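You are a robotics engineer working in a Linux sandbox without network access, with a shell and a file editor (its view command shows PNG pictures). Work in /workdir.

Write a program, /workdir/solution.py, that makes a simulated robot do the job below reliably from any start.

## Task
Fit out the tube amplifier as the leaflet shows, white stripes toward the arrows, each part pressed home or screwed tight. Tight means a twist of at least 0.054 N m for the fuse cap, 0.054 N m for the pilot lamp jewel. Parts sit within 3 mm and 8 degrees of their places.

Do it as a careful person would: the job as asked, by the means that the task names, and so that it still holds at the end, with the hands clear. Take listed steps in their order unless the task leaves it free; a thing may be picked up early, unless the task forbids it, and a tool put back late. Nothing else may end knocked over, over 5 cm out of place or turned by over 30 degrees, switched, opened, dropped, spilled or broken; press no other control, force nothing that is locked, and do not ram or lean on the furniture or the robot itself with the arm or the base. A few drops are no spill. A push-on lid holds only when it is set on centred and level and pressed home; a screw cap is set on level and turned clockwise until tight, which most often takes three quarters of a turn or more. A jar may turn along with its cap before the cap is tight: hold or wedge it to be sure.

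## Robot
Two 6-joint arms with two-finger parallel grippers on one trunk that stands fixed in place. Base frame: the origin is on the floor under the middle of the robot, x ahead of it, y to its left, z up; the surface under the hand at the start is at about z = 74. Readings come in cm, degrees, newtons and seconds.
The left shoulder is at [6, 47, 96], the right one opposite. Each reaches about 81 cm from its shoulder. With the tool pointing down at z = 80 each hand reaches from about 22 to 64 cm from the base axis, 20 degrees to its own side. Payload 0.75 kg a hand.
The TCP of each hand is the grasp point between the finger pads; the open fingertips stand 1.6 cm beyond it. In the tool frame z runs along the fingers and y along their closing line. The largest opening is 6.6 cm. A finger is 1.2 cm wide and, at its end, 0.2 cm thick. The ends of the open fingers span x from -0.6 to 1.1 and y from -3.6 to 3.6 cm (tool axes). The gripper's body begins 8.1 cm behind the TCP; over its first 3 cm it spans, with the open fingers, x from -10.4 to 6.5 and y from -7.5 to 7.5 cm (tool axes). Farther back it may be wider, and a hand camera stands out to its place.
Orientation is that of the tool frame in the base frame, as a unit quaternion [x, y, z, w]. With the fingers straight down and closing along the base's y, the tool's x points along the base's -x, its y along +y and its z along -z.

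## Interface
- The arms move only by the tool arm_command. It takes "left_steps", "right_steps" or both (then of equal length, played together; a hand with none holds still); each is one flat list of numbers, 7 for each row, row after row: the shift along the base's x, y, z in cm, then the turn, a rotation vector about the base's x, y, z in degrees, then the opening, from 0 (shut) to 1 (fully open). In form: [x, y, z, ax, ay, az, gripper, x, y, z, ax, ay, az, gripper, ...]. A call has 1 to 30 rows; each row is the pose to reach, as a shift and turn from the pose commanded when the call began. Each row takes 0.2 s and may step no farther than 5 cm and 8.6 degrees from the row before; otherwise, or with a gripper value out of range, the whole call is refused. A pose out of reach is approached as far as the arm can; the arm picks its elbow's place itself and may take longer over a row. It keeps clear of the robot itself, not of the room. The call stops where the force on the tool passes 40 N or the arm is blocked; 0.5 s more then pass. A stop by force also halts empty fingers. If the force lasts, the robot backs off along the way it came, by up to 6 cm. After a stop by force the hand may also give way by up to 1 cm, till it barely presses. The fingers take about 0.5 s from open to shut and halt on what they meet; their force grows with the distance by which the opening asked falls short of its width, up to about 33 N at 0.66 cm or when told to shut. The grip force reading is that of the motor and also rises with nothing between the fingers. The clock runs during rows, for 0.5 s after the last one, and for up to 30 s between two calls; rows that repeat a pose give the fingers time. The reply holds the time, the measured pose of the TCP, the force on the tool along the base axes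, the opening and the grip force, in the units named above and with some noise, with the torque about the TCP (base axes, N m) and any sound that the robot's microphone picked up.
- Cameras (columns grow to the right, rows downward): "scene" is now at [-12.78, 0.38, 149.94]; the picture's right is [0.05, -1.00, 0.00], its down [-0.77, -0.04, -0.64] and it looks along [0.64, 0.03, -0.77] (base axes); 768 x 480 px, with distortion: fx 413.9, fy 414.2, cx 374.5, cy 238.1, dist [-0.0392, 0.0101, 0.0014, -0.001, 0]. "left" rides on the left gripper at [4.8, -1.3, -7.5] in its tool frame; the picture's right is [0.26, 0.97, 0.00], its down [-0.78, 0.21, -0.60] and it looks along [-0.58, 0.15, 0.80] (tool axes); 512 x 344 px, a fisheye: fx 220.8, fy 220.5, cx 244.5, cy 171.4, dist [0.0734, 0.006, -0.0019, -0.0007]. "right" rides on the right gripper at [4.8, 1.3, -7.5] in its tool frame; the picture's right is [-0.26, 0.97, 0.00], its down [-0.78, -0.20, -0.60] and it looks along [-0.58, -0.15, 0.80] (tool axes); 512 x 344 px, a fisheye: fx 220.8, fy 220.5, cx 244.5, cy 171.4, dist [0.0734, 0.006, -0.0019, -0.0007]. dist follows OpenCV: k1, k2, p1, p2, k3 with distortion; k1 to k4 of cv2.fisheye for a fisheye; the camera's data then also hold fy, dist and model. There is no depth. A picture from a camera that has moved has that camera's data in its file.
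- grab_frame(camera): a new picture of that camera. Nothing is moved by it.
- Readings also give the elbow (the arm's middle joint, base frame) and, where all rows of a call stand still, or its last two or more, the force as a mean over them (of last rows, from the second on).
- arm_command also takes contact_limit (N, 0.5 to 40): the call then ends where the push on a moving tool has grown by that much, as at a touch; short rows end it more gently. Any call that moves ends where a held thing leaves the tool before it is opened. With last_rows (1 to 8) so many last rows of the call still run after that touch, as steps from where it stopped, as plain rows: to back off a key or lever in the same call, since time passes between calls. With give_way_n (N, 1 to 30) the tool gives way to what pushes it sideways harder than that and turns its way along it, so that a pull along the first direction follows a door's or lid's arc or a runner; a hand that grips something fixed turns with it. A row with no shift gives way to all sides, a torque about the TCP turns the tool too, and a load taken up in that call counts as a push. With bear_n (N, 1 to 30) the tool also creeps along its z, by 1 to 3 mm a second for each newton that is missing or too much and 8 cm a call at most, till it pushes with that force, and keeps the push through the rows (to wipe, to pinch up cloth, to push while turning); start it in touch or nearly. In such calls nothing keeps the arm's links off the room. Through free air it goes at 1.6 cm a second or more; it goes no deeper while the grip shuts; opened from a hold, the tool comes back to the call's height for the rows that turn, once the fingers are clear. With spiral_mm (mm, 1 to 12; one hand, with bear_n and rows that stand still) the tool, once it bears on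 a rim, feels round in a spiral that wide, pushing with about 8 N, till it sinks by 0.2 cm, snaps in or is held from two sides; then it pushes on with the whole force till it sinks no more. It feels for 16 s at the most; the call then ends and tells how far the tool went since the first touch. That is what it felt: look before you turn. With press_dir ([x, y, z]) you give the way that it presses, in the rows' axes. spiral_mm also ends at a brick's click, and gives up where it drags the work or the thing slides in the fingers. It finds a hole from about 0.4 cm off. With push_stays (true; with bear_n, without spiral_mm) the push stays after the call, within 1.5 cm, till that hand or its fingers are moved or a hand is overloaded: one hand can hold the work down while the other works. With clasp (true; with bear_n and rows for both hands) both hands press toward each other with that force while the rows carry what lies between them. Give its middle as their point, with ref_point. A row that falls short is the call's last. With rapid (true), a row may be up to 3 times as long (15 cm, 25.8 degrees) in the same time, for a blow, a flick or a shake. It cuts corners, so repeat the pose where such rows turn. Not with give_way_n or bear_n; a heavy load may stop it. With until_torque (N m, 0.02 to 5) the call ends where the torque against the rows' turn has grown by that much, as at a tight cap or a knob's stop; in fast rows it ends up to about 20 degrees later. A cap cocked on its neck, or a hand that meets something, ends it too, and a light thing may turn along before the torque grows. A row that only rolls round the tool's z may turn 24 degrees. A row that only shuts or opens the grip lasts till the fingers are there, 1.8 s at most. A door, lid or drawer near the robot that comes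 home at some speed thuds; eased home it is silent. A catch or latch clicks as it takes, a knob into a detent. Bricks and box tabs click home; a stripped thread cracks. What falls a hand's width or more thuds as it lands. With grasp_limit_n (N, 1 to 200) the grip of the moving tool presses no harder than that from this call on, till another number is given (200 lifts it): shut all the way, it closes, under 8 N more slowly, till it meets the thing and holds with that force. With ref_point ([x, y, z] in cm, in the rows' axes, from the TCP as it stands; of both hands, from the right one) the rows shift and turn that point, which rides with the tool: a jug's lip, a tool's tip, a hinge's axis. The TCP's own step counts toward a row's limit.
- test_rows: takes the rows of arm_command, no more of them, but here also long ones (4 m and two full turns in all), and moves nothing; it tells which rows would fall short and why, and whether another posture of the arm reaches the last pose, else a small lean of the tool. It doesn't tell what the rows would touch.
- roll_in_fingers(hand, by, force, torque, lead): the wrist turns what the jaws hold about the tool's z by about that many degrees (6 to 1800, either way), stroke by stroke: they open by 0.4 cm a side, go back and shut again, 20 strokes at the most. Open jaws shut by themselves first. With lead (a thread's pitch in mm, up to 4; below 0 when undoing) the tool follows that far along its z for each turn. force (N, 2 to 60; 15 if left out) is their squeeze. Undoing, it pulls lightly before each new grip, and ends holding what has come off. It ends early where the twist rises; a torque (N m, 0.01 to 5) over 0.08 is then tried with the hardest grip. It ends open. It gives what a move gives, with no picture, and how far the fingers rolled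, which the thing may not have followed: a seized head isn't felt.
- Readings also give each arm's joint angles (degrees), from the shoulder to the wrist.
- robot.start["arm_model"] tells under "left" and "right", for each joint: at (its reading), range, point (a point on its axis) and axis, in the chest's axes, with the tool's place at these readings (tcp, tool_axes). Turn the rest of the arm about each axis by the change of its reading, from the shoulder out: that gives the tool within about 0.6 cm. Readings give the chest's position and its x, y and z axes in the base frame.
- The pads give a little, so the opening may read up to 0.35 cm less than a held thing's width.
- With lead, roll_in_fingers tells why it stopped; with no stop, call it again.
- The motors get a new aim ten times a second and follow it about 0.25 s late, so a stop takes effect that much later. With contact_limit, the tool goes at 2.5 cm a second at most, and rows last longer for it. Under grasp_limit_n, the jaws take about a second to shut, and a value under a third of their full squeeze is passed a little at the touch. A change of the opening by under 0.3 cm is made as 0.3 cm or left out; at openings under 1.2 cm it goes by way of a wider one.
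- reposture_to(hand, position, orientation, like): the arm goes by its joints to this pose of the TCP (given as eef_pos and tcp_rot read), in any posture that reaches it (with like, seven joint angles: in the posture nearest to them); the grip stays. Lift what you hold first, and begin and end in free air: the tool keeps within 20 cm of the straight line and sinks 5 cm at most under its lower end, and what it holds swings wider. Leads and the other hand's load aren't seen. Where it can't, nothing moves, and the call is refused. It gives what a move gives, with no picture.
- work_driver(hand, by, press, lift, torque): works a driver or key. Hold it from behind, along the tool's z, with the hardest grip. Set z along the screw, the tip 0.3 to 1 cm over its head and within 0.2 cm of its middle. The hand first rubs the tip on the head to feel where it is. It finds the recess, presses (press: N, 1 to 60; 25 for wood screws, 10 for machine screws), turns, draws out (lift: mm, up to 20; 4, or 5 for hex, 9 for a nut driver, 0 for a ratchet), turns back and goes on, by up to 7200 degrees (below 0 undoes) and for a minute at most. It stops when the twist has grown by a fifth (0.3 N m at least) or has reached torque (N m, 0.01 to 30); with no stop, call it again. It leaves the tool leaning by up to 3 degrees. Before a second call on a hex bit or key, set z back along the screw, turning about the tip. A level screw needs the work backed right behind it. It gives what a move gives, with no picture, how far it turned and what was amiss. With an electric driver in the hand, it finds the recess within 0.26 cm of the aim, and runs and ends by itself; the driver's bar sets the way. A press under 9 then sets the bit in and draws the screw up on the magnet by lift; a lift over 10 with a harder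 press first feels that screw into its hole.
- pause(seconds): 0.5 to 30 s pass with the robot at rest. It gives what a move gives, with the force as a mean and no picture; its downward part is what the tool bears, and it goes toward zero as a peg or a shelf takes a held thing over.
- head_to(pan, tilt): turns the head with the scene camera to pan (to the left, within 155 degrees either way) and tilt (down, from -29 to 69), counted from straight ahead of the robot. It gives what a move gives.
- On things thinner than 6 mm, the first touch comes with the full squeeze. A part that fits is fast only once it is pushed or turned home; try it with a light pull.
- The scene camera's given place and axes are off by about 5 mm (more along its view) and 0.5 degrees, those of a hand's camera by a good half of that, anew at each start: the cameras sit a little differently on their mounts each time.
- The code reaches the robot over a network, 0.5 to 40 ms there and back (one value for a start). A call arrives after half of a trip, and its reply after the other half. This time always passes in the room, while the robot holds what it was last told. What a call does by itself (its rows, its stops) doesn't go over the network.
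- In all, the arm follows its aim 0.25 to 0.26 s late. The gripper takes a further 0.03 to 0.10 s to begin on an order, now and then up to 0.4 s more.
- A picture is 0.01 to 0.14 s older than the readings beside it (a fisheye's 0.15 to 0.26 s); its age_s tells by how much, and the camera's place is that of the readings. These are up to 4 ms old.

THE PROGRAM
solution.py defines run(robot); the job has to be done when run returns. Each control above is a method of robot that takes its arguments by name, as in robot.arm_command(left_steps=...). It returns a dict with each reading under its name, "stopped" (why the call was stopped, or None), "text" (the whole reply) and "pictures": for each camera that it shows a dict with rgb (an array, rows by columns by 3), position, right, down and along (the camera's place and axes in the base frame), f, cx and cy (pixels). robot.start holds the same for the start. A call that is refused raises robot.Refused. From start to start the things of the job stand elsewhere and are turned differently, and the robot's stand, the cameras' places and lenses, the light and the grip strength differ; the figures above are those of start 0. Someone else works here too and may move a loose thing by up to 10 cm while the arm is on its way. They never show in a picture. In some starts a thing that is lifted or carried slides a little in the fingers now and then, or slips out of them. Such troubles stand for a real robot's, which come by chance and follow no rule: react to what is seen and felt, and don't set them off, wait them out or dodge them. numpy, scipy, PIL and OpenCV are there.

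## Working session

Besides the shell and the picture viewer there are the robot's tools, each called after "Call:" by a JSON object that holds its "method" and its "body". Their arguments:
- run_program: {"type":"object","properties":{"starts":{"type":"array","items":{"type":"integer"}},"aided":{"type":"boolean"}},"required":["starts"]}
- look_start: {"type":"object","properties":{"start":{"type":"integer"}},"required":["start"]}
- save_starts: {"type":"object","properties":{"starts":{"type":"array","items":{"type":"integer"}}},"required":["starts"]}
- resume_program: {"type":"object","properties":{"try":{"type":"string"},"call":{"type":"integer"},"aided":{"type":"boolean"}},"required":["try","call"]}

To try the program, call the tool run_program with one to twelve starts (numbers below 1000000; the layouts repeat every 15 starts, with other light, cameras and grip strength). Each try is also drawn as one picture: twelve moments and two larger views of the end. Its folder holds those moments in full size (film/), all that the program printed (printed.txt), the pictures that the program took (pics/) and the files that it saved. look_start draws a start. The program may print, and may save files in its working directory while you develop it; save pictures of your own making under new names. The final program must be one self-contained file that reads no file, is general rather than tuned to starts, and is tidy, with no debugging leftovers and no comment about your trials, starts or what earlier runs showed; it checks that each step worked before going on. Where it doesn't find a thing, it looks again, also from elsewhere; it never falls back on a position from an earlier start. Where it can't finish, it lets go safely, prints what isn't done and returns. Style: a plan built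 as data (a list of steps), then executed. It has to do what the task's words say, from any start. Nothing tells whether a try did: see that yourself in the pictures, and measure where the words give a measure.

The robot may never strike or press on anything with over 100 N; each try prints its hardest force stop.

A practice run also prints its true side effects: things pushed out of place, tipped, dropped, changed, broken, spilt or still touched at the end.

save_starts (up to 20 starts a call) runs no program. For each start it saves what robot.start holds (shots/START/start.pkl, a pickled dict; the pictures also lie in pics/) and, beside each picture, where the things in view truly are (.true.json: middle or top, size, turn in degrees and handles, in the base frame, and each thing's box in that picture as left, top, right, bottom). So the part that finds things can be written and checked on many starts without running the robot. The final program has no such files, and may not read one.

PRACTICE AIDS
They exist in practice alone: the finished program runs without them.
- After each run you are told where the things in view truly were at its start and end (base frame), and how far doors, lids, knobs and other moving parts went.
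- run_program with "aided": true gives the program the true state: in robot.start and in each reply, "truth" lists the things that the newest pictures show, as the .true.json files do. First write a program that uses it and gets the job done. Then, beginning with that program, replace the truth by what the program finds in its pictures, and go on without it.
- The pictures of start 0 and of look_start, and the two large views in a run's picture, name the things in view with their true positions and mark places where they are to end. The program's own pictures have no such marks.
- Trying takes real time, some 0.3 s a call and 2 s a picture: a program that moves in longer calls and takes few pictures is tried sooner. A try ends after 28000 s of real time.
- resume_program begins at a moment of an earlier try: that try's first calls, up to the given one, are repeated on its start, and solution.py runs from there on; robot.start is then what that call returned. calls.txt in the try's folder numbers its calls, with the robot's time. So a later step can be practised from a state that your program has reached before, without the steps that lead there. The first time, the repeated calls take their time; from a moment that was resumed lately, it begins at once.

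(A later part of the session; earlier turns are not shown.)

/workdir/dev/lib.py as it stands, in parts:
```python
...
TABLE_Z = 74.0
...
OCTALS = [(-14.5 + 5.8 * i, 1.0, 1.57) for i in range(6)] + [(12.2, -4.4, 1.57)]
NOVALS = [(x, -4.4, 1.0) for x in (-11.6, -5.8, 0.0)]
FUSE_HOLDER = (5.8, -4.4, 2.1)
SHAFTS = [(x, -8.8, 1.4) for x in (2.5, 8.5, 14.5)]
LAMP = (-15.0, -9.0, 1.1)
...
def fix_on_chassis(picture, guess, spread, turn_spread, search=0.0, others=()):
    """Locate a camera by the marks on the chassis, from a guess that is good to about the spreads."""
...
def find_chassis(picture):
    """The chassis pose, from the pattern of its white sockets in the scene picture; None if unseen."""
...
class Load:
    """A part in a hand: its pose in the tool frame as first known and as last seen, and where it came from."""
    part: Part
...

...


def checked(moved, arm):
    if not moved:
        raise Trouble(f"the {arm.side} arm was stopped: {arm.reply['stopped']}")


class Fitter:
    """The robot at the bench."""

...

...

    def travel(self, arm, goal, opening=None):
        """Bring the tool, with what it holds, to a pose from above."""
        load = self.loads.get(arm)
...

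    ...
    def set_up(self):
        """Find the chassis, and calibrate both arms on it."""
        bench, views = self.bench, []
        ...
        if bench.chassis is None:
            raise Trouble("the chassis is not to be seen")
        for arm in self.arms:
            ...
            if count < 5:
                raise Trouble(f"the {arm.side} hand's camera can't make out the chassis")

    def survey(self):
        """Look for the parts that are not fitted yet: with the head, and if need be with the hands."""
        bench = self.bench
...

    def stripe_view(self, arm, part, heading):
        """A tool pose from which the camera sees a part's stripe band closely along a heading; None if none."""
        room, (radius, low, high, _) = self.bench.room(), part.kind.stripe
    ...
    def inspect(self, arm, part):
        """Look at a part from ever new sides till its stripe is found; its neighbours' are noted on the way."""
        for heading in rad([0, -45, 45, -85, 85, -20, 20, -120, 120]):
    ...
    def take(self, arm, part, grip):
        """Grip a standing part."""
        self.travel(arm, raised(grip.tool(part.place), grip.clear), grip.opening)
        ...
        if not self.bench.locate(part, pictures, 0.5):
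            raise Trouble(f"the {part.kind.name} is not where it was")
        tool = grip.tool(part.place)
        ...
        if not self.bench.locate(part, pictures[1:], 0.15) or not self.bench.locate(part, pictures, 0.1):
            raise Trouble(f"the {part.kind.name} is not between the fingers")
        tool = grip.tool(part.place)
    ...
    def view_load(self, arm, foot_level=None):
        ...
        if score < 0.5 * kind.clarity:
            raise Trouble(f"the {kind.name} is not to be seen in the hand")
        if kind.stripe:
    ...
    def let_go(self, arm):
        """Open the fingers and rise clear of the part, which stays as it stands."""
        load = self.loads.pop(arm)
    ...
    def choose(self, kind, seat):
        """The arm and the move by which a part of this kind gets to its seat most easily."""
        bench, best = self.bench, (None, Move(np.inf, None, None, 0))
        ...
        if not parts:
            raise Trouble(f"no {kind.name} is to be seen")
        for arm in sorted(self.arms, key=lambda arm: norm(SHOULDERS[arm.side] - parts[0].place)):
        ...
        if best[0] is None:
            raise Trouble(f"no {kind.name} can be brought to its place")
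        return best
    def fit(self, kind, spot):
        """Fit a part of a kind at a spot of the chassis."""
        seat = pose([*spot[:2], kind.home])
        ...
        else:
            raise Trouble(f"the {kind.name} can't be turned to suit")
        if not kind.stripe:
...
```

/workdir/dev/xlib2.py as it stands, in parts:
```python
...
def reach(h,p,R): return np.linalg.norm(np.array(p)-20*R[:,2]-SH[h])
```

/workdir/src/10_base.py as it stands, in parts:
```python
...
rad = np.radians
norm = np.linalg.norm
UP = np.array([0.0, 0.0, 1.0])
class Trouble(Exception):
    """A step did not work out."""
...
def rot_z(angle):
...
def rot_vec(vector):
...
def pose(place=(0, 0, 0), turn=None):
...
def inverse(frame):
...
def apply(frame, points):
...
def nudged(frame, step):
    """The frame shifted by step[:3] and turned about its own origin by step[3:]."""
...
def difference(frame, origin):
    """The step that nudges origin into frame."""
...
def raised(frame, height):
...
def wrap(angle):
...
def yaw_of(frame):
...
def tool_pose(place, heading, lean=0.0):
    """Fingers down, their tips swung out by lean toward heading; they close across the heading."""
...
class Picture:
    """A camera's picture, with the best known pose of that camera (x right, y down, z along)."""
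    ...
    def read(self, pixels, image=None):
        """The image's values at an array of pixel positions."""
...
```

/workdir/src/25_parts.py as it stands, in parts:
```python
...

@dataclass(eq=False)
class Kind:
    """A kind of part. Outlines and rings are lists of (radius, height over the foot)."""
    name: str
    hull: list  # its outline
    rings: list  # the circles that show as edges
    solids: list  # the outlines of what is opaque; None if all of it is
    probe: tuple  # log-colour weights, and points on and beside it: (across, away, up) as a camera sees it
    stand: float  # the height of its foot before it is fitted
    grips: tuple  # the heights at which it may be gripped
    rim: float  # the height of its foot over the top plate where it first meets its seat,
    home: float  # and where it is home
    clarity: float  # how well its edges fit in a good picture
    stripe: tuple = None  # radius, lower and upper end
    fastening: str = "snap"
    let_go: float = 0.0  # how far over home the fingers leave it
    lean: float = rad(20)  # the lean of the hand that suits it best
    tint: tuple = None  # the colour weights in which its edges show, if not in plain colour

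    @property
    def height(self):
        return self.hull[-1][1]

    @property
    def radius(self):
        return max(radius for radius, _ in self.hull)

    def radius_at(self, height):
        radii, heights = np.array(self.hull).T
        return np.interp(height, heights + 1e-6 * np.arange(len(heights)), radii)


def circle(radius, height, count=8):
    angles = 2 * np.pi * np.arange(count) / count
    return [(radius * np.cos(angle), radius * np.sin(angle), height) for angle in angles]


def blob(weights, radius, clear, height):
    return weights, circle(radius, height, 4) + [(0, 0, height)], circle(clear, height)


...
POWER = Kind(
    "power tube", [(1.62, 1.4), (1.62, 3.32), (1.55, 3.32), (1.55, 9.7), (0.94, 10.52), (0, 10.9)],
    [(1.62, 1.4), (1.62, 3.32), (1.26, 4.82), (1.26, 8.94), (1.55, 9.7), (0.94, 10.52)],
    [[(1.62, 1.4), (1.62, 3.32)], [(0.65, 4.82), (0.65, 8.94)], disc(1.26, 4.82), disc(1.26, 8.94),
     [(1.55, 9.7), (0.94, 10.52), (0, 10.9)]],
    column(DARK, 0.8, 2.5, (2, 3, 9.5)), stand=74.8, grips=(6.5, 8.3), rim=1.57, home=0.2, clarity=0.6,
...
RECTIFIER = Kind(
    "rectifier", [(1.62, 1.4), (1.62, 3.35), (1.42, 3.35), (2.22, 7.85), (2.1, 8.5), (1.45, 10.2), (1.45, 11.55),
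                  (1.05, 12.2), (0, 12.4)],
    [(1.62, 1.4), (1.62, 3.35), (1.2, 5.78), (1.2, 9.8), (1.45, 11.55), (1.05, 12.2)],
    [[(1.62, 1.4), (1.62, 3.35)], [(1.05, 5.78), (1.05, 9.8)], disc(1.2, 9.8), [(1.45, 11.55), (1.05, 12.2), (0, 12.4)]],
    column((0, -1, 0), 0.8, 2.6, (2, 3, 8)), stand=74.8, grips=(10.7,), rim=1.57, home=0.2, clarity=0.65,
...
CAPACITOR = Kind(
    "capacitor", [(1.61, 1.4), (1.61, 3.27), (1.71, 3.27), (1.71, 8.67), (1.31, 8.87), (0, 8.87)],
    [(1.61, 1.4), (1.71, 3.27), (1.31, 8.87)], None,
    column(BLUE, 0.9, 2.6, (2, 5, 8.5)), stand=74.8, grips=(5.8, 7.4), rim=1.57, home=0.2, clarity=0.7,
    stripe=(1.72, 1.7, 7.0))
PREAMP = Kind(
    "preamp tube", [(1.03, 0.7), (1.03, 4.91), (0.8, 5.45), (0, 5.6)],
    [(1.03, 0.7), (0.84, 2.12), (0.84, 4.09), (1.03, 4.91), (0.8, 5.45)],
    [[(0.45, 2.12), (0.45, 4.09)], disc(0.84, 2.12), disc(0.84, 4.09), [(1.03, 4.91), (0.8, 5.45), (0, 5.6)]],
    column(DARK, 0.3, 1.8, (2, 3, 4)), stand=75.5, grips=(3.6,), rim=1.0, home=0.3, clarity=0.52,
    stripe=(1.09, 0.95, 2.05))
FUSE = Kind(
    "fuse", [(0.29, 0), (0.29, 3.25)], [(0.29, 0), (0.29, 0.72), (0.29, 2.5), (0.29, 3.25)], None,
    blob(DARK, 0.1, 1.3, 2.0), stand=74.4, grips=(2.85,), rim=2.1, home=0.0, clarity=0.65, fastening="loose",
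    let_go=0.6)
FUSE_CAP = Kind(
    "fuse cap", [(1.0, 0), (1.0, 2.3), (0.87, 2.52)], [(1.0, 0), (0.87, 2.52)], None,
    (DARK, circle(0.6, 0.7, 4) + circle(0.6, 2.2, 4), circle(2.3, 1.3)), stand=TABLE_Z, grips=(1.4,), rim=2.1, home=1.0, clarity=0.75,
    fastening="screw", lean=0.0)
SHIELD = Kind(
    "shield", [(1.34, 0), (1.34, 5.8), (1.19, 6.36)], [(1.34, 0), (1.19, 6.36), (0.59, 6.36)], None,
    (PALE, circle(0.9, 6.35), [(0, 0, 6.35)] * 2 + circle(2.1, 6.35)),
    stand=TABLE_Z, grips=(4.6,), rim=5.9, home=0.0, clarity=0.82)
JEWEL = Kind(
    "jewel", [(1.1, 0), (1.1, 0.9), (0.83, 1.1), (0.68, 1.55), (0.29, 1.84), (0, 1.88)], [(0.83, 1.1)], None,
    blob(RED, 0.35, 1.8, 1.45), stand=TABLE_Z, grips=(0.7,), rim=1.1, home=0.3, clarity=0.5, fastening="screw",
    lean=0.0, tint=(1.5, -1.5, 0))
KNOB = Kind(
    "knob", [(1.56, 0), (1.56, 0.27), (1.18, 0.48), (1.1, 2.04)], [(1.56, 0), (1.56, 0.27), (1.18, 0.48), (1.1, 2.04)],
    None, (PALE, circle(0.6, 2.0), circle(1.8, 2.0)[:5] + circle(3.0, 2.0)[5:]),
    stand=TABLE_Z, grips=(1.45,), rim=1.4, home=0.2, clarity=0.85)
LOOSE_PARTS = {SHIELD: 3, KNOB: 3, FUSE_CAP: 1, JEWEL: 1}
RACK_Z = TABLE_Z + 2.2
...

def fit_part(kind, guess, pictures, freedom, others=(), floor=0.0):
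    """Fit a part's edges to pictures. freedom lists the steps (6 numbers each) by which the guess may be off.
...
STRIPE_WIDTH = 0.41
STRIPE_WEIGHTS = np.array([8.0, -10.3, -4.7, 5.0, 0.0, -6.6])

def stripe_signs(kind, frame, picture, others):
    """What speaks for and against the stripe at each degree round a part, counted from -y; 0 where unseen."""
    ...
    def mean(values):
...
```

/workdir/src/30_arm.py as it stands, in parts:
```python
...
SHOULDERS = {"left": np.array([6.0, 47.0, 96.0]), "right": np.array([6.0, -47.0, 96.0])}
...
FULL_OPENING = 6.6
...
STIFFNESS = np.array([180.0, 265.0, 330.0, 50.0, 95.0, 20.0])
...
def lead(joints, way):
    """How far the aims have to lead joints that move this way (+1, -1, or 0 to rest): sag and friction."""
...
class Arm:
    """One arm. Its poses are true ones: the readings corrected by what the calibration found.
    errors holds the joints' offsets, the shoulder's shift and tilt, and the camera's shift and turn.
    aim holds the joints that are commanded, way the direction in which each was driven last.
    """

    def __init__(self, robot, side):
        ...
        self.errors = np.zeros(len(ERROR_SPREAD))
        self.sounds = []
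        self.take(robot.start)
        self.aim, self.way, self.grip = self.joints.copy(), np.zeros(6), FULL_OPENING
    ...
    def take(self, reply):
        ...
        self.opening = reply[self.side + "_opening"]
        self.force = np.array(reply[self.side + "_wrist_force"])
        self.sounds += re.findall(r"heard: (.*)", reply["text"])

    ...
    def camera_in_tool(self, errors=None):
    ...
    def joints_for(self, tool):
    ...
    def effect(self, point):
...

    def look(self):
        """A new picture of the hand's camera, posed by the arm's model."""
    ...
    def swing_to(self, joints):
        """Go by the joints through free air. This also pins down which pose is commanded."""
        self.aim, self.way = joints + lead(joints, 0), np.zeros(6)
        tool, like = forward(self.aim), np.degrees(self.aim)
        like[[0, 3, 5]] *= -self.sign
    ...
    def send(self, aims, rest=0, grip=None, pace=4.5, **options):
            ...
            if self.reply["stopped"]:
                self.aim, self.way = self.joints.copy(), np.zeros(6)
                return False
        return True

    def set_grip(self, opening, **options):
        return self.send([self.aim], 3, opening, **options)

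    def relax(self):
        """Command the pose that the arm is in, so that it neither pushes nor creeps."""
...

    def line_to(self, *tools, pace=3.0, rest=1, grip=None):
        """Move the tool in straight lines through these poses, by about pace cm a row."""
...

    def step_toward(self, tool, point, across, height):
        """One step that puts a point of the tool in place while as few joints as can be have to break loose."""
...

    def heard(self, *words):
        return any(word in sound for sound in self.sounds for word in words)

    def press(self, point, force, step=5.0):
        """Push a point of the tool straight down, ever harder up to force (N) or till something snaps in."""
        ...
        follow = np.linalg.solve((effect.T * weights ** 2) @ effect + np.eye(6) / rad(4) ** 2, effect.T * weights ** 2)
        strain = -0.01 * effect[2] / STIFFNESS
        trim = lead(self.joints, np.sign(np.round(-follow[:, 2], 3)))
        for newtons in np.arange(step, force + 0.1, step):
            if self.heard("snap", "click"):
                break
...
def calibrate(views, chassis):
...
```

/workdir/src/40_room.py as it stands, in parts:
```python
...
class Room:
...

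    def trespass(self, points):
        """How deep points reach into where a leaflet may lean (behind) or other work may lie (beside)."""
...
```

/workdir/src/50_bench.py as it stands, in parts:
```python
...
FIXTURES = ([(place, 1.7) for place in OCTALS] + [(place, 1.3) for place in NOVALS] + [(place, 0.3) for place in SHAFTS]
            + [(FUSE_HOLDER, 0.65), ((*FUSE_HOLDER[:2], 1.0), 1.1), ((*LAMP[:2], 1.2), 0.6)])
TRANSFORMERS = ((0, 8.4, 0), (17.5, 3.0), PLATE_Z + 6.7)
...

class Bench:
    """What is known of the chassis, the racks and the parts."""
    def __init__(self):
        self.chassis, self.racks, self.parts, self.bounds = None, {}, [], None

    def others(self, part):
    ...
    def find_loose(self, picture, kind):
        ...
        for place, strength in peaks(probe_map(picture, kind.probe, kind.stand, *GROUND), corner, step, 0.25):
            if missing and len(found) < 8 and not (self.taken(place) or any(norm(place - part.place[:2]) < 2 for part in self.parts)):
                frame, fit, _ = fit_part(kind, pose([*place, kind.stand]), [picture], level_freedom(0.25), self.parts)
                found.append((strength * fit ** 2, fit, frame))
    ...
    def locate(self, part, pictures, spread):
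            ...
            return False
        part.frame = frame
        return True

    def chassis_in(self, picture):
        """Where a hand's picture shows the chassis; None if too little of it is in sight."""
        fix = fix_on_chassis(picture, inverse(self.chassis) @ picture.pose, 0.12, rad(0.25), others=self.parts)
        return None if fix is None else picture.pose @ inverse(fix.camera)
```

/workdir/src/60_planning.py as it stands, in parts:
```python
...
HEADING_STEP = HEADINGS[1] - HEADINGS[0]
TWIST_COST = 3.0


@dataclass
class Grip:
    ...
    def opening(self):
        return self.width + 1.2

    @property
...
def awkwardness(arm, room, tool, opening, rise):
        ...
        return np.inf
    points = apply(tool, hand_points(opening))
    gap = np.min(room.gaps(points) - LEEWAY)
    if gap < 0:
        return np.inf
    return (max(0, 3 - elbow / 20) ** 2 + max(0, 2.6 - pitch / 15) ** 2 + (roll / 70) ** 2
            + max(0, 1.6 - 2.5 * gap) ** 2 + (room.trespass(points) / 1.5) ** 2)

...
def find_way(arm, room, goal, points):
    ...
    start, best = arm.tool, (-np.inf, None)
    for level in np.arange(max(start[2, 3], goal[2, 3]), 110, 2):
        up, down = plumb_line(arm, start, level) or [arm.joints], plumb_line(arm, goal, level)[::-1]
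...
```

```bash
cd /workdir; python3 - <<'E'
import re
def sub(path,old,new,n=1):
    s=open(path).read(); assert old in s,(path,old); open(path,'w').write(s.replace(old,new) if n==0 else s.replace(old,new,n))
def between(path,a,b,new):
    s=open(path).read(); i=s.index(a); j=s.index(b,i) if b else len(s); open(path,'w').write(s[:i]+new+s[j:])
P='src/25_parts.py'
sub(P,"STRIPE_WEIGHTS = np.array([8.0, -10.3, -4.7, 5.0, 0.0, -6.6])","STRIPE_WEIGHTS = np.array([7.4, -10.3, -2.4, 2.7, 1.3, -3.6])  # log-odds for each of the signs")
sub(P,"    let_go: float = 0.0  # how far over home the fingers leave it\n","    short: float = 0.0  # how far over home it is set down, to drop or to be screwed the rest of the way\n")
sub(P,"    let_go=0.6)","    short=0.6)")
sub(P,'''stand=TABLE_Z, grips=(1.4,), rim=2.1, home=1.0, clarity=0.75,
    fastening="screw", lean=0.0)''','''
    stand=TABLE_Z, grips=(1.8,), rim=2.1, home=1.16, clarity=0.75, fastening="screw", short=0.19, lean=0.0)''')
sub(P,"circle(2.3, 1.3)), \n","circle(2.3, 1.3)),\n")
sub(P,'''grips=(0.7,), rim=1.1, home=0.3, clarity=0.5, fastening="screw",
    lean=0.0,''','''grips=(0.8,), rim=1.1, home=0.43, clarity=0.5, fastening="screw",
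    short=0.17, lean=0.0,''')
P='src/30_arm.py'
sub(P,"    aim holds the joints that are commanded, way the direction in which each was driven last.\n","    aim holds the joints that are commanded (only roughly after a stop), way the direction in which each went last.\n")
sub(P,"        self.sounds = []\n        self.take","        self.sounds, self.was_stopped = [], False\n        self.take")
sub(P,"""        self.sounds += re""","""        self.twist = -self.read_pose[:3, 2] @ reply[self.side + "_moment"]
        self.sounds += re""")
sub(P,"""        self.force = np.array(reply[self.side + "_wrist_force"])\n""","")
sub(P,"        self.aim, self.way = joints + lead(joints, 0), np.zeros(6)\n        tool,","        self.aim, self.way, self.was_stopped = joints + lead(joints, 0), np.zeros(6), False\n        tool,")
sub(P,"                self.aim, self.way = self.joints.copy(), np.zeros(6)\n","                self.aim, self.way, self.was_stopped = self.joints + lead(self.joints, 0), np.zeros(6), True\n")
between(P,"    def set_grip(","    def relax(",'''    def open_to(self, opening):
        self.send([self.aim], 3, opening)

    def shut(self, squeeze=200):
        self.send([self.aim], 3, 0, grasp_limit_n=squeeze)

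''')
between(P,"    def line_to(","    def step_toward(",'''    def line_to(self, *tools, pace=3.0, rest=2, push=0.0):
        """Move the tool in straight lines through these poses, by about pace cm a row, as far as it can reach."""
        path, last = [], self.tool
        for tool in tools:
            step = difference(tool, last)
            count = int(max(norm(step[:3]) / pace, norm(step[3:]) / rad(min(6.5, 6 * pace)))) + 1
            path += [self.joints_for(nudged(last, step * (i + 1) / count)) for i in range(count)]
            last = tool
        return self.follow([joints for joints in path if joints is not None], rest, gently=pace < 1.5, push=push)

    def follow(self, path, rest=2, grip=None, gently=False, push=0.0):
        """Drive the joints along a path, bearing down with push newtons; gently, their slack is taken up first."""
        aims, strain = [], push * self.strain([0, 0, 0])
        for before, joints in zip([self.joints, *path], path):
            self.way = np.clip((joints - before) / rad(0.03), -1, 1)
            if gently and not aims:
                aims += [before + lead(before, 0.8 * self.way) + strain] * 2
            aims.append(joints + lead(joints, self.way) + strain)
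        return self.send(aims, rest, grip)

''')
sub(P,"    def look(self):",'''    def strain(self, point):
        """How far the aims have to lead the joints for a point of the tool to bear down with one newton."""
        return -0.01 * self.effect(point)[2] / STIFFNESS

    def look(self):''')
sub(P,"        strain = -0.01 * effect[2] / STIFFNESS\n","        strain = self.strain(point)\n")
between(P,"    def heard(","    def press(",'''    @property
    def heard_snap(self):
        return any(word in sound for sound in self.sounds for word in ("snap", "click"))

''')
sub(P,'if self.heard("snap", "click"):','if self.heard_snap:')

P='src/50_bench.py'
sub(P,"((*LAMP[:2], 1.2), 0.6)])","(LAMP, 0.62)])")
between(P,"@dataclass(eq=False)\nclass Part","class Bench",'''@dataclass(eq=False)
class Part:
    """A part. odds holds the log-odds of its stripe lying at each degree round it, counted from its frame's -y."""
    kind: Kind
    frame: np.ndarray
    fitted: bool = False
    odds: np.ndarray = field(default_factory=lambda: np.zeros(360))
    viewed: list = field(default_factory=list)  # the headings along which its stripe has been looked for

    @property
    def place(self):
        return self.frame[:3, 3]

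    @property
    def certainty(self):
        """By what log-odds the stripe faces -y rather than any other way."""
        return self.odds[0] - self.odds[12:-12].max()

    def posts(self):
        heights = np.linspace(self.kind.height - 0.05, 0, 16)
        radii = np.maximum.accumulate(self.kind.radius_at(heights - heights[-2] / 2))
        return [(*apply(self.frame, [0, 0, z])[:2], radius, self.place[2] + z)
                for z, radius, above in zip(heights, radii, np.r_[-1, radii]) if radius > above + 0.02]

    def sight_stripe(self, frame, picture, others):
        """Add what a picture shows of the stripe; tells the turn that the part's frame has to follow."""
        odds = maximum_filter1d(stripe_signs(self.kind, frame, picture, others) @ STRIPE_WEIGHTS, 5, mode="wrap")
        self.odds = self.odds + gaussian_filter(np.maximum(odds, -3), 1.5, mode="wrap")
        near = np.argmax(self.odds + 0.01 * gaussian_filter(self.odds, 25, mode="wrap")) + np.arange(-9, 10)
        best = round(np.average(near, weights=np.exp(self.odds[near % 360] / 3)))
        self.odds = np.roll(self.odds, -best)
        return pose(turn=rot_z(rad(best)))

    def worth_of_view(self, heading):
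        """How much a look along a heading promises to tell about the stripe."""
        aside = wrap(yaw_of(self.frame) + rad(np.arange(90, 450)) - heading)
        chance = np.exp((self.odds - self.odds.max()) / 3) @ np.exp(-(aside / rad(35)) ** 2)
        novelty = np.prod(1 - np.exp(-(wrap(np.array(self.viewed) - heading) / rad(14)) ** 2))
        return chance * novelty * (1 - 0.1 * abs(heading))

    def doubt_stripe(self):
        self.odds, self.viewed = 0.1 * self.odds, []


''')
sub(P,"self.chassis, self.racks, self.parts, self.bounds = None, {}, [], None","self.chassis, self.racks, self.parts, self.bounds = None, {}, [], None\n        self.decoys = []  # places where a part was thought to be, and a close look showed none")
sub(P,'''            if missing and len(found) < 8 and not (self.taken(place) or any(norm(place - part.place[:2]) < 2 for part in self.parts)):
''','''            known = [part.place for part in self.parts] + [decoy for other, decoy in self.decoys if other is kind]
            if missing and len(found) < 8 and not self.taken(place) and all(norm(place - p[:2]) > 1.5 for p in known):
''')
sub(P,"  # places where a part was thought to be, and a close look showed none","  # the kinds and places of parts that a close look did not bear out")
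sub(P,"        part.frame = frame\n        return True\n","        part.frame = frame\n        return True\n")

P='src/60_planning.py'
sub(P,"TWIST_COST = 3.0\n","TWIST_COST = 3.0\nSTROKE_COST = 40.0  # of screwing with strokes of one heading step\n")
sub(P,"        return self.width + 1.2\n",'        return self.width + (0.8 if self.kind.fastening == "screw" else 1.2)\n')
sub(P,'''    points = apply(tool, hand_points(opening))
    gap = np.min(room.gaps(points) - LEEWAY)
    if gap < 0:''','''    gap = room.clearance(tool, opening)
    if gap < 0:''')
sub(P,"(room.trespass(points) / 1.5) ** 2)","(room.trespass(apply(tool, HAND_BODY)) / 1.5) ** 2)")
sub(P,"@dataclass\nclass Move",'''def with_strokes(costs):
    """The costs of grips for screwing: the longer a stroke can be made clockwise from there, the better."""
    return np.min([swept(costs, -steps) + STROKE_COST / steps for steps in range(2, 21)], axis=0)


def stroke_end(arm, room, grip, foot, way):
    """How far a grip can be turned one way about a part that stands on foot."""
    turn = 0.0
    while abs(turn) < rad(80) and awkwardness(arm, room, grip.tool(foot, turn + way * rad(3)), grip.opening, 0) < 7:
        turn += way * rad(3)
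    return turn


@dataclass
class Move''')
sub(P,"    for level in np.arange(max(start[2, 3], goal[2, 3]), 110, 2):","    for level in max(start[2, 3], goal[2, 3]) + np.arange(0, 31, 2):")
P='src/40_room.py'
sub(P,"    def trespass(self",'''    def clearance(self, tool, opening):
        """How much room a hand has to spare."""
        return np.min(self.gaps(apply(tool, hand_points(opening))) - LEEWAY)

    def trespass(self''')
E
cat > src/70_fitter.py <<'E'
# ---------------------------------------------------------------- doing the job

PARKED = (22.0, 51.0, 105.0)
HEAD_VIEWS = [(0, 48), (18, 52), (-18, 52), (0, 38)]  # pan and tilt in degrees
CALIBRATION_VIEWS = [  # the left tool's place in the chassis frame, its heading and lean in degrees
    ((-10, -6, 15), -20, 10), ((-8, -7, 12), -55, 5), ((-4, -9, 11), -45, 35), ((-13, -6, 12), 10, 30),
    ((-16, -4, 12), -30, -10), ((-15, -6, 11), -75, 20), ((-8, -9, 9), -10, 10), ((-12, -8, 15), -35, 40)]
SEARCH_VIEWS = [((28, 34, 99), 0), ((30, 12, 99), 0), ((46, 36, 101), 0), ((48, 30, 101), -50)]  # place, heading
STRIPE_HEADINGS = rad(np.arange(-150, 151, 15))
SURE_STRIPE = 9.0  # log-odds
HOPS = [(0, 0), (0, 0), (0, 0), (1, 0), (-1, 0), (0, 1), (0, -1)]  # where a part is aimed, try after try
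PRESS_FORCE = 35.0
SCREW_SQUEEZE = 12.0  # newtons: the fingers then slip at over twice the twist that counts as tight
SCREW_TURNS = (3.0, 5.0)  # the least and the most that the hand turns


@dataclass
class Load:
    """A part in a hand: its pose in the tool frame as first known and as last seen, and where it came from."""
    part: Part
    grip: Grip
    taken: np.ndarray
    held: np.ndarray
    origin: np.ndarray

    @property
    def foot(self):
        return self.held[:3, 3]


def checked(moved, arm):
    if not moved:
        raise Trouble(f"the {arm.side} arm was stopped: {arm.reply['stopped']}")


def upright(frame):
    return pose(frame[:3, 3], rot_z(yaw_of(frame)))


class Fitter:
    """The robot at the bench."""

    def __init__(self, robot):
        self.robot, self.bench = robot, Bench()
        self.arms = [Arm(robot, side) for side in SHOULDERS]
        self.loads = {}
        self.attempts = []  # the moves made so far for the seat in hand

    # ------------------------------------------------------------ getting about

    def travel(self, arm, goal, opening=None):
        """Bring the tool, with what it holds, to a pose from above."""
        load = self.loads.get(arm)
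        points = hand_points(max(arm.opening, opening or 0))
        if load:
            points = np.vstack([points, apply(load.held, hull_points(load.part.kind))])
        up, across, down = find_way(arm, self.bench.room(load and load.part), goal, points)
        checked(arm.follow(up[1:] + across + down, 2, opening), arm)

    def lift(self, arm, height):
        checked(arm.line_to(raised(arm.tool, height), pace=0.7), arm)

    def park(self, arm):
        goal = tool_pose(np.multiply(PARKED, [1, arm.sign, 1]), 0)
        if norm(arm.tool[:3, 3] - goal[:3, 3]) > 5:
            self.travel(arm, goal)
        if arm.was_stopped:
            arm.swing_to(arm.joints)

    def clear_for(self, arm):
        for other in self.arms:
            if other is not arm or arm.was_stopped:
                self.park(other)

    # ------------------------------------------------------------ looking round

    def scene(self, pan, tilt):
        self.robot.head_to(pan=pan, tilt=tilt)
        return Picture(self.robot.grab_frame(camera="scene")["pictures"]["scene"])

    def set_up(self):
        """Find the chassis, and calibrate both arms on it."""
        bench, views = self.bench, []
        for arm in self.arms:
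            arm.swing_to(arm.joints_for(tool_pose(np.multiply(PARKED, [1, arm.sign, 1]), 0)))
        for view in HEAD_VIEWS:
            if bench.chassis is None:
                bench.chassis = find_chassis(self.scene(*view))
        if bench.chassis is None:
            raise Trouble("the chassis is not to be seen")
        for arm in self.arms:
            home, count = arm.tool, 0
            arm.line_to(tool_pose([42, 24 * arm.sign, 99], 0, rad(15)))
            for place, heading, lean in CALIBRATION_VIEWS:
                tool = tool_pose(apply(bench.chassis, np.multiply(place, [arm.sign, 1, 1])),
                                 arm.sign * rad(heading), rad(lean))
                while arm.joints_for(tool) is None:
                    tool[:2, 3] += 0.02 * (SHOULDERS[arm.side] - tool[:3, 3])[:2]
                checked(arm.line_to(tool), arm)
                picture = arm.look()
                fix = fix_on_chassis(picture, inverse(bench.chassis) @ picture.pose, 1.0, rad(3), 2.0 if count else 3.5)
                if fix is not None:
                    views.append((arm, picture.joints, fix))
                    bench.chassis, count = calibrate(views, bench.chassis), count + 1
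            arm.line_to(raised(arm.tool, 4), home)
            if count < 5:
                raise Trouble(f"the {arm.side} hand's camera can't make out the chassis")

    def survey(self):
        """Look for the parts that are not fitted yet: with the head, and if need be with the hands."""
        bench = self.bench
        for arm in self.arms:
            self.park(arm)
        bench.parts = [part for part in bench.parts if part.fitted or part.kind not in LOOSE_PARTS]
        for view in HEAD_VIEWS:
            picture = self.scene(*view)
            fix = fix_on_chassis(picture, inverse(bench.chassis) @ picture.pose, 0.5, rad(0.6), 2.0, bench.parts)
            if fix is not None:
                picture.pose = bench.chassis @ fix.camera
            if bench.search(picture):
                return
        for arm, (place, heading) in itertools.product(self.arms, SEARCH_VIEWS):
            self.clear_for(arm)
            self.travel(arm, tool_pose(np.multiply(place, [1, arm.sign, 1]), arm.sign * rad(heading), rad(-10)))
            if bench.search(arm.look()):
                return

    def stripe_view(self, arm, part, heading):
        """A tool pose from which the camera sees a part's stripe band closely along a heading; None if none."""
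        room, (radius, low, high) = self.bench.room(), part.kind.stripe
        ahead = rot_z(heading)[:, 0]
        band = part.place + (low + high) / 2 * UP - radius * ahead
        for distance, slope, askew in itertools.product((12, 14, 16, 18, 21), rad([42, 52, 32, 62]), rad([12, 26])):
            tool = tool_pose([0, 0, 0], heading, rad(54) - slope + askew)
            eye = band + distance * (np.sin(slope) * UP - np.cos(slope) * ahead)
            tool[:3, 3] = eye - tool[:3, :3] @ arm.camera_in_tool()[:3, 3]
            sight = np.linspace(band - 0.3 * ahead, eye, 20)
            if room.gaps(sight[2:]).min() > 0.2 and awkwardness(arm, room, raised(tool, -1), FULL_OPENING, 6) < 8:
                return tool
        return None

    def inspect(self, arm, part):
        """Look at a part from ever new sides till its stripe is found; its neighbours' are noted on the way."""
        views = {heading: self.stripe_view(arm, part, heading) for heading in STRIPE_HEADINGS
                 if part.certainty < SURE_STRIPE and heading not in part.viewed}
        views = {heading: tool for heading, tool in views.items() if tool is not None}
        while views and part.certainty < SURE_STRIPE:
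            part.viewed.append(max(views, key=part.worth_of_view))
            self.travel(arm, views.pop(part.viewed[-1]), FULL_OPENING)
            picture = arm.look()
            for other in self.bench.waiting(part.kind):
                if self.bench.locate(other, [picture], 0.4):
                    other.frame = other.frame @ other.sight_stripe(other.frame, picture, self.bench.others(other))

    # ------------------------------------------------------------ taking and holding a part

    def take(self, arm, part, grip):
        """Grip a standing part."""
        bench = self.bench
        self.travel(arm, raised(grip.tool(part.place), grip.clear), grip.opening)
        pictures = [arm.look()]
        if not bench.locate(part, pictures, 0.5):
            bench.decoys.append((part.kind, part.place))
            raise Trouble(f"the {part.kind.name} is not where it was")
        tool = grip.tool(part.place)
        arm.settle(raised(tool, grip.clear - 0.5), grip.pad, across=0.25, height=0.6, tries=3)
        checked(arm.line_to(raised(tool, 1.0), pace=0.8), arm)
        pictures.append(arm.look())
        if not bench.locate(part, pictures[1:], 0.15) or not bench.locate(part, pictures, 0.1):
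            raise Trouble(f"the {part.kind.name} is not between the fingers")
        tool = grip.tool(part.place)
        arm.settle(raised(tool, 0.8), grip.pad, across=0.15, height=0.45, tries=3)
        arm.lower(tool, grip.pad, 0.0, 0.45)
        arm.settle(tool, grip.pad, across=0.12, height=0.2, tries=3)
        held = self.close_on(arm, part.frame, grip)
        self.loads[arm] = Load(part, grip, held, held, upright(arm.tool @ held))

    @staticmethod
    def close_on(arm, frame, grip):
        """Shut the fingers on a part that has this pose; tells its pose in the tool frame, as they centre it."""
        arm.shut()
        if not -0.5 < arm.opening - grip.width < 0.3:
            raise Trouble(f"the fingers did not close on the {grip.kind.name}")
        held = inverse(arm.tool) @ frame
        held[1, 3] = 0.0
        held[:3, :3] = rot_vec(np.cross(held[:3, 2], held[:3, 2] * [1, 0, 1])) @ held[:3, :3]
        return held

    def view_load(self, arm, foot_z=None):
        """See how the part lies in the hand; foot_z is the height at which it stands, if it does.

        Tells where the picture shows the chassis.
        """
        load, picture = self.loads[arm], arm.look()
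        kind, tool, others = load.part.kind, picture.tool, self.bench.others(load.part)
        guess, across = tool @ load.taken, tool[:3, 1]
        axis = guess[:3, 2]
        ahead, pivot = np.cross(across, axis), -load.grip.height * axis
        rise = 1.0
        if foot_z is not None:
            ray = apply(guess, [0, 0, kind.height / 2]) - picture.pose[:3, 3]
            shift = (foot_z - guess[2, 3]) * ray / min(ray[2], -0.5 * norm(ray))
            guess, rise = nudged(guess, np.r_[shift, 0, 0, 0]), 0.2

        def fit(slide, tilt):
            shifts = [0.1 * across, slide * ahead, rise * slide * axis]
            tilts = [rad(tilt) * across, rad(0.7) * ahead]
            return fit_part(kind, guess, [picture], [np.r_[shift, 0, 0, 0] for shift in shifts]
                            + [np.r_[np.cross(turn, pivot), turn] for turn in tilts], others)

        (frame, score, _), (slid, slid_score, _) = fit(0.08, 0.8), fit(0.45, 6)
        if slid_score > score + 0.08:
            frame, score, load.taken = slid, slid_score, inverse(tool) @ slid
        if score < 0.22:
            raise Trouble(f"the {kind.name} is not to be seen in the hand")
        load.held = inverse(tool) @ frame
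        if kind.stripe and foot_z is None:
            turn = load.part.sight_stripe(frame, picture, others)
            load.taken, load.held, load.origin = load.taken @ turn, load.held @ turn, load.origin @ turn
        return self.bench.chassis_in(picture)

    def let_go(self, arm):
        """Open the fingers and rise clear of the part, which stays as it stands."""
        load = self.loads.pop(arm)
        load.part.frame = upright(arm.tool @ load.held)
        arm.open_to(load.grip.opening)
        self.lift(arm, load.grip.clear)

    def enter(self, arm, hole, depth):
        """Lower the held part into a hole of this depth; on meeting the rim, aim anew. Tells the part's pose there.

        hole gives that pose from where a picture shows the chassis.
        """
        load, chassis = self.loads[arm], self.bench.chassis
        name = load.part.kind.name

        def aim():
            tool = hole(chassis) @ inverse(load.held)
            if arm.joints_for(tool) is None or self.bench.room(load.part).clearance(tool, load.grip.width) < -0.3:
                raise Trouble(f"the {name} can't be set in with this grip")
            return tool

        for _ in range(3):
            self.travel(arm, raised(aim(), depth + 2.5))
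            chassis = self.view_load(arm)
            if norm(difference(aim(), arm.tool)[3:]) < rad(12):
                break
        for count, hop in enumerate(HOPS):
            checked(arm.line_to(raised(aim(), depth + 1.2), pace=0.5), arm)
            if count == 0:
                arm.settle(raised(aim(), depth + 1.0), load.foot, across=0.2, tries=2)
                chassis = self.view_load(arm)
            tool = pose(0.13 * rot_z(load.grip.heading) @ [*hop, 0]) @ aim()
            arm.settle(raised(tool, depth + 0.7), load.foot)
            height = arm.lower(tool, load.foot, depth - 0.1, max(0.35, depth / 10))
            if height < 0.52 * depth:
                return hole(chassis)
            arm.relax()
            chassis = self.view_load(arm, hole(chassis)[2, 3] + height)
            self.lift(arm, depth + 0.8 - height)
        raise Trouble(f"the {name} does not find its seat")

    def put_back(self, arm):
        """Stand the held part where it came from."""
        load = self.loads[arm]
        depth = RACK_Z - load.part.kind.stand
        if load.part.kind in LOOSE_PARTS:
            self.travel(arm, raised(load.origin, 2) @ inverse(load.held))
            arm.lower(raised(load.origin, -0.2) @ inverse(load.held), load.foot, 0.0)
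        elif norm(apply(arm.tool, load.foot) - load.origin[:3, 3]) < 0.5 * depth:
            arm.lower(load.origin @ inverse(load.held), load.foot, depth)
        else:
            self.enter(arm, lambda _: load.origin, depth)
        arm.relax()
        self.let_go(arm)
        load.part.frame[2, 3] = load.part.kind.stand

    def turn_in_place(self, arm, angle):
        """Turn the held part where it stands, and let go of it."""
        load = self.loads[arm]
        axis, start = pose(load.origin[:3, 3]), arm.tool
        turns = [axis @ pose(turn=rot_z(turn)) @ inverse(axis) for turn in np.linspace(0, angle, 30)]
        checked(arm.line_to(*[turn @ start for turn in turns], pace=1.4, push=2), arm)
        load.origin = turns[-1] @ load.origin
        self.put_back(arm)
        load.part.doubt_stripe()

    # ------------------------------------------------------------ fastening a part

    def press_home(self, arm, seat):
        """Press the held part till it snaps in. If it doesn't, let it right itself and grip it afresh."""
        load = self.loads[arm]
        kind, grip = load.part.kind, load.grip
        for attempt in range(3):
            if attempt:
                height = apply(arm.tool, load.foot)[2] - seat[2, 3]
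                if height > 0.4:
                    break
                frame = raised(upright(seat), 0.1)
                arm.open_to(grip.opening)
                arm.line_to(frame @ inverse(load.taken), pace=0.5)
                arm.settle(frame @ inverse(load.taken), grip.pad, across=0.1, height=0.3)
                load.held = self.close_on(arm, frame, grip)
            arm.press(load.foot, PRESS_FORCE)
            if arm.heard_snap:
                return
        load.part.doubt_stripe()
        raise Trouble(f"the {kind.name} does not snap in")

    def screw_down(self, arm, seat):
        """Turn the held part clockwise, stroke by stroke, till the twist has risen and the fingers slip on it."""
        load = self.loads[arm]
        grip, foot, room = load.grip, seat[:3, 3] - 0.5 * load.part.kind.short * UP, self.bench.room(load.part)
        first, last = (stroke_end(arm, room, grip, foot, way) for way in (1, -1))
        start, turned, twists = 0.0, 0.0, []
        while turned < 2 * np.pi * SCREW_TURNS[1] and len(twists) < 90:
            arm.shut(SCREW_SQUEEZE)
            before = arm.tool
            if abs(arm.opening - grip.width) < 0.3:
                arm.line_to(*[grip.tool(foot, turn) for turn in np.arange(start, last - 0.01, -rad(6))], push=3)
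            twists.append(arm.twist)
            stroke = wrap(yaw_of(before) - yaw_of(arm.tool))
            turned += stroke
            arm.relax()
            if turned > 2 * np.pi * SCREW_TURNS[0] and np.mean(twists[-4:]) > np.mean(twists[:4]) + 0.04:
                return
            arm.open_to(grip.opening)
            arm.line_to(*[grip.tool(foot, turn) for turn in np.arange(first, start - stroke - 0.05, -rad(6))[::-1]])
            arm.settle(grip.tool(foot, first), grip.pad, across=0.1, height=0.12, tries=4)
            start = first

    def check(self, arm, part):
        """See that a part sits in its seat."""
        picture = arm.look()
        seat = self.bench.chassis_in(picture) @ inverse(self.bench.chassis) @ part.frame
        freedom = np.diag([0.04, 0.04, 0.2, rad(1), rad(1), 0])[:5]
        frame, score, _ = fit_part(part.kind, seat, [picture], freedom, self.bench.others(part))
        return frame, seat, score

    # ------------------------------------------------------------ one part from start to end

    def choose(self, kind, seat):
        """The arm and the move by which a part of this kind gets to its seat most easily."""
        bench, best = self.bench, (None, Move(np.inf, None, None, 0))
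        parts = bench.waiting(kind)
        if not parts:
            raise Trouble(f"no {kind.name} is to be seen")
        for arm in sorted(self.arms, key=lambda arm: norm(SHOULDERS[arm.side] - parts[0].place)):
            if best[1].cost < np.inf:
                break
            self.clear_for(arm)
            for part in parts if kind.stripe else []:
                self.inspect(arm, part)
            at_seat = grip_costs(arm, bench.room(), kind, raised(seat, kind.short)[:3, 3])
            if kind.fastening == "screw":
                at_seat = with_strokes(at_seat)
            for part in parts:
                at_part = grip_costs(arm, bench.room(part), kind, part.place) + self.misgivings(part)
                best = min(best, (arm, plan_move(part, at_part, at_seat, seat)), key=lambda entry: entry[1].cost)
        if best[0] is None:
            raise Trouble(f"no {kind.name} can be brought to its place")
        return best

    def misgivings(self, part):
        """Costs by lean and heading for a part with a doubtful stripe, and for grips like those that failed."""
        costs = 0.5 * max(0, SURE_STRIPE - part.certainty) if part.kind.stripe else 0.0
        for place, grip in self.attempts:
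            if norm(place - part.place) < 2:
                unlike = ((LEANS[:, None] - grip.lean) / rad(12)) ** 2 + (wrap(HEADINGS - grip.heading) / rad(20)) ** 2
                costs = costs + 1 + 3 * np.exp(-unlike)
        return costs

    def fetch(self, kind, seat):
        """Take a part for a seat, turning it first if need be. Tells the arm, and the yaw that it gets there."""
        for _ in range(4):
            arm, move = self.choose(kind, seat)
            self.attempts.append((move.part.place, move.grip))
            self.take(arm, move.part, move.grip)
            if not move.in_place:
                self.lift(arm, 3.0)
                return arm, yaw_of(seat) if kind.stripe else yaw_of(move.part.frame) + move.turn
            self.turn_in_place(arm, move.turn)
            self.attempts.pop()
        raise Trouble(f"the {kind.name} can't be turned to suit")

    def fit(self, kind, spot):
        """Fit a part of a kind at a spot of the chassis."""
        chassis = self.bench.chassis
        arm, yaw = self.fetch(kind, chassis @ pose([*spot[:2], kind.home]))
        load, seat = self.loads[arm], pose([*spot[:2], kind.home], rot_z(yaw - yaw_of(chassis)))
        arm.sounds.clear()
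        try:
            seen = self.enter(arm, lambda chassis: chassis @ raised(seat, kind.short), kind.rim - kind.home - kind.short)
        except Trouble:
            load.part.doubt_stripe()
            raise
        if kind.fastening == "snap":
            self.press_home(arm, seen)
        elif kind.fastening == "screw":
            load.grip.heading = yaw_of(arm.tool) + np.pi
            self.screw_down(arm, seen)
        self.let_go(arm)
        load.part.frame, load.part.fitted = chassis @ seat, True
        self.check(arm, load.part)
        self.attempts.clear()

    def free_hands(self):
        """Put back what the hands hold, and open them."""
        for arm in self.arms:
            if arm.grip == 0:
                arm.relax()
            if arm in self.loads and arm.opening > 0.5 * self.loads[arm].grip.width:
                self.lift(arm, 2)
                self.put_back(arm)
            elif arm.grip == 0:
                self.loads.pop(arm, None)
                arm.open_to(arm.opening + 1.2)

    def recover(self):
        self.free_hands()
        self.survey()


E
cat > src/80_plan.py <<'E'
# ---------------------------------------------------------------- the plan
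# The leaflet's steps in their order; within a step, the far seats come first.

PLAN = [
    [(POWER, OCTALS[3]), (POWER, OCTALS[2]), (POWER, OCTALS[1]), (POWER, OCTALS[0])],
    [(RECTIFIER, OCTALS[4]), (CAPACITOR, OCTALS[5]), (CAPACITOR, OCTALS[6])],
    [(FUSE, FUSE_HOLDER), (PREAMP, NOVALS[2]), (PREAMP, NOVALS[1]), (PREAMP, NOVALS[0])],
    [(FUSE_CAP, FUSE_HOLDER), (SHIELD, NOVALS[2]), (SHIELD, NOVALS[1]), (SHIELD, NOVALS[0])],
    [(JEWEL, LAMP), (KNOB, SHAFTS[0]), (KNOB, SHAFTS[1]), (KNOB, SHAFTS[2])],
]
TRIES = 5


def attempt(robot, action, *arguments):
    """Carry out an action; False, with the reason printed, if it doesn't work out."""
    try:
        action(*arguments)
    except (Trouble, robot.Refused) as trouble:
        print(f"{action.__name__}: {trouble}")
        return False
    return True


def execute(fitter, plan):
    """Work through the plan, up to the first step that can't be finished; tells the fittings that are left."""
    robot, left = fitter.robot, [fitting for step in plan for fitting in step]
    for step in plan:
        for fitting in step:
            for _ in range(TRIES):
                if attempt(robot, fitter.fit, *fitting):
                    left.remove(fitting)
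                    break
                if not any(attempt(robot, fitter.recover) for _ in range(2)):
                    return left
        if any(fitting in left for fitting in step):
            break
    return left


def run(robot):
    fitter = Fitter(robot)
    ready = attempt(robot, fitter.set_up) and attempt(robot, fitter.survey)
    left = execute(fitter, PLAN) if ready else [fitting for step in PLAN for fitting in step]
    if ready:
        attempt(robot, fitter.free_hands)
        for arm in fitter.arms:
            attempt(robot, fitter.park, arm)
    for kind, spot in left:
        print(f"Not done: the {kind.name} at {spot[0]:.1f}, {spot[1]:.1f} cm from the middle of the chassis.")
    if not left:
        print("All parts are fitted.")
E
python3 - <<'E'
def sub(path,old,new):
    s=open(path).read(); assert old in s,(path,old); open(path,'w').write(s.replace(old,new,1))
sub('/workdir/src/50_bench.py','''"""Where a hand's picture shows the chassis; None if too little of it is in sight."""''','''"""Where a hand's picture shows the chassis; where it is known to be, if too little of it is in sight."""''')
sub('/workdir/src/50_bench.py',"return None if fix is None else picture.pose","return self.chassis if fix is None else picture.pose")
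E
cat dev/t7.py dev/t5.py
```

```text
from t5 import *
import pickle,sys
B=pickle.load(open('/workdir/dev/benches.pkl','rb'))
ORDER=[(POWER,OCTALS[i]) for i in (3,2,1,0)]+([(RECTIFIER,OCTALS[4]),(CAPACITOR,OCTALS[5]),(CAPACITOR,OCTALS[6])] if sys.argv[1]=='a' else [(CAPACITOR,OCTALS[5]),(RECTIFIER,OCTALS[4]),(CAPACITOR,OCTALS[6])])+[(FUSE,FUSE_HOLDER)]+[(PREAMP,p) for p in NOVALS[::-1]]+[(FUSE_CAP,FUSE_HOLDER)]+[(SHIELD,p) for p in NOVALS[::-1]]+[(JEWEL,LAMP)]+[(KNOB,p) for p in SHAFTS]
for r,(b,arms) in B.items():
    t0=time.time(); out=[]
    for kind,spot in ORDER:
        seat=b.chassis@pose([*spot[:2],kind.home]); ps=b.waiting(kind); a=arms['left' if ps[0].place[1]>5 else 'right']
        under=[p for p in b.parts if p.fitted and norm(p.place[:2]-seat[:2,3])<1]
        S=grip_costs(a,b.room(under[0] if under else None),kind,seat[:3,3]); P={p:grip_costs(a,b.room(p),kind,p.place) for p in ps}; txt=''
        for k in range(4):
            m=min((plan_move(p,P[p],S,seat) for p in ps),key=lambda m:m.cost)
            if not m.in_place or m.cost==np.inf: break
            m.part.frame=m.part.frame@pose(turn=rot_z(m.turn)); txt+='T%d '%np.degrees(m.turn)
        out.append('%s:%s%.1f/l%d'%(kind.name[:2]+kind.name[-1],txt,m.cost,round(np.degrees(m.grip.lean))))
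        m.part.frame=seat; m.part.fitted=True
    print(int(r[-2:])%15,'%.0fs'%(time.time()-t0),' '.join(out),flush=True)
from sv import *
import time
N={POWER:'power',RECTIFIER:'rectif',CAPACITOR:'capac',PREAMP:'preamp',SHIELD:'shield',KNOB:'knob',FUSE:'fuse'}
def bench_of(r):
    sc,hand,C,truth,arms=survey(r); b=Bench(); b.chassis=C
    b.find_rack(sc,0); b.find_rack(sc,1)
    for k in LOOSE_PARTS: b.find_loose(sc,k)
    b.mark_bounds(); return b,truth,arms,sc
if __name__=='__main__':
  import pickle; Kind.__reduce__=lambda s:(eval,('[k for k in (POWER,RECTIFIER,CAPACITOR,PREAMP,FUSE,FUSE_CAP,SHIELD,JEWEL,KNOB) if k.name==%r][0]'%s.name,))
  out={}
  for r in RUNS:
    t0=time.time(); b,truth,arms,sc=bench_of(r); c=[t for t in truth if 'chassis' in t['name']][0]; err={}
    for p in b.parts:
        ts=[t for t in truth if N.get(p.kind,'zzz') in t['name']]
        if ts:
            t=min(ts,key=lambda t:norm(p.place[:2]-t['centre'][:2])); d=norm(p.place[:2]-t['centre'][:2]-.7*(b.chassis[:2,3]-c['centre'][:2]))
            err.setdefault(N[p.kind],[]).append(round(float(d),1))
            if d<2 and p.kind.stripe: p.frame=pose(p.place,rot_z(rad(t['yaw'])))
            elif p.kind.stripe: p.frame=pose(p.place,rot_z(rad(-90)))
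    print(r,len(b.parts),'%.1fs'%(time.time()-t0),err,[p.place[:2].round(0).tolist() for p in b.parts if p.kind in(FUSE_CAP,JEWEL)]); out[r]=(b,arms)
  pickle.dump(out,open('/workdir/dev/benches.pkl','wb'))
```

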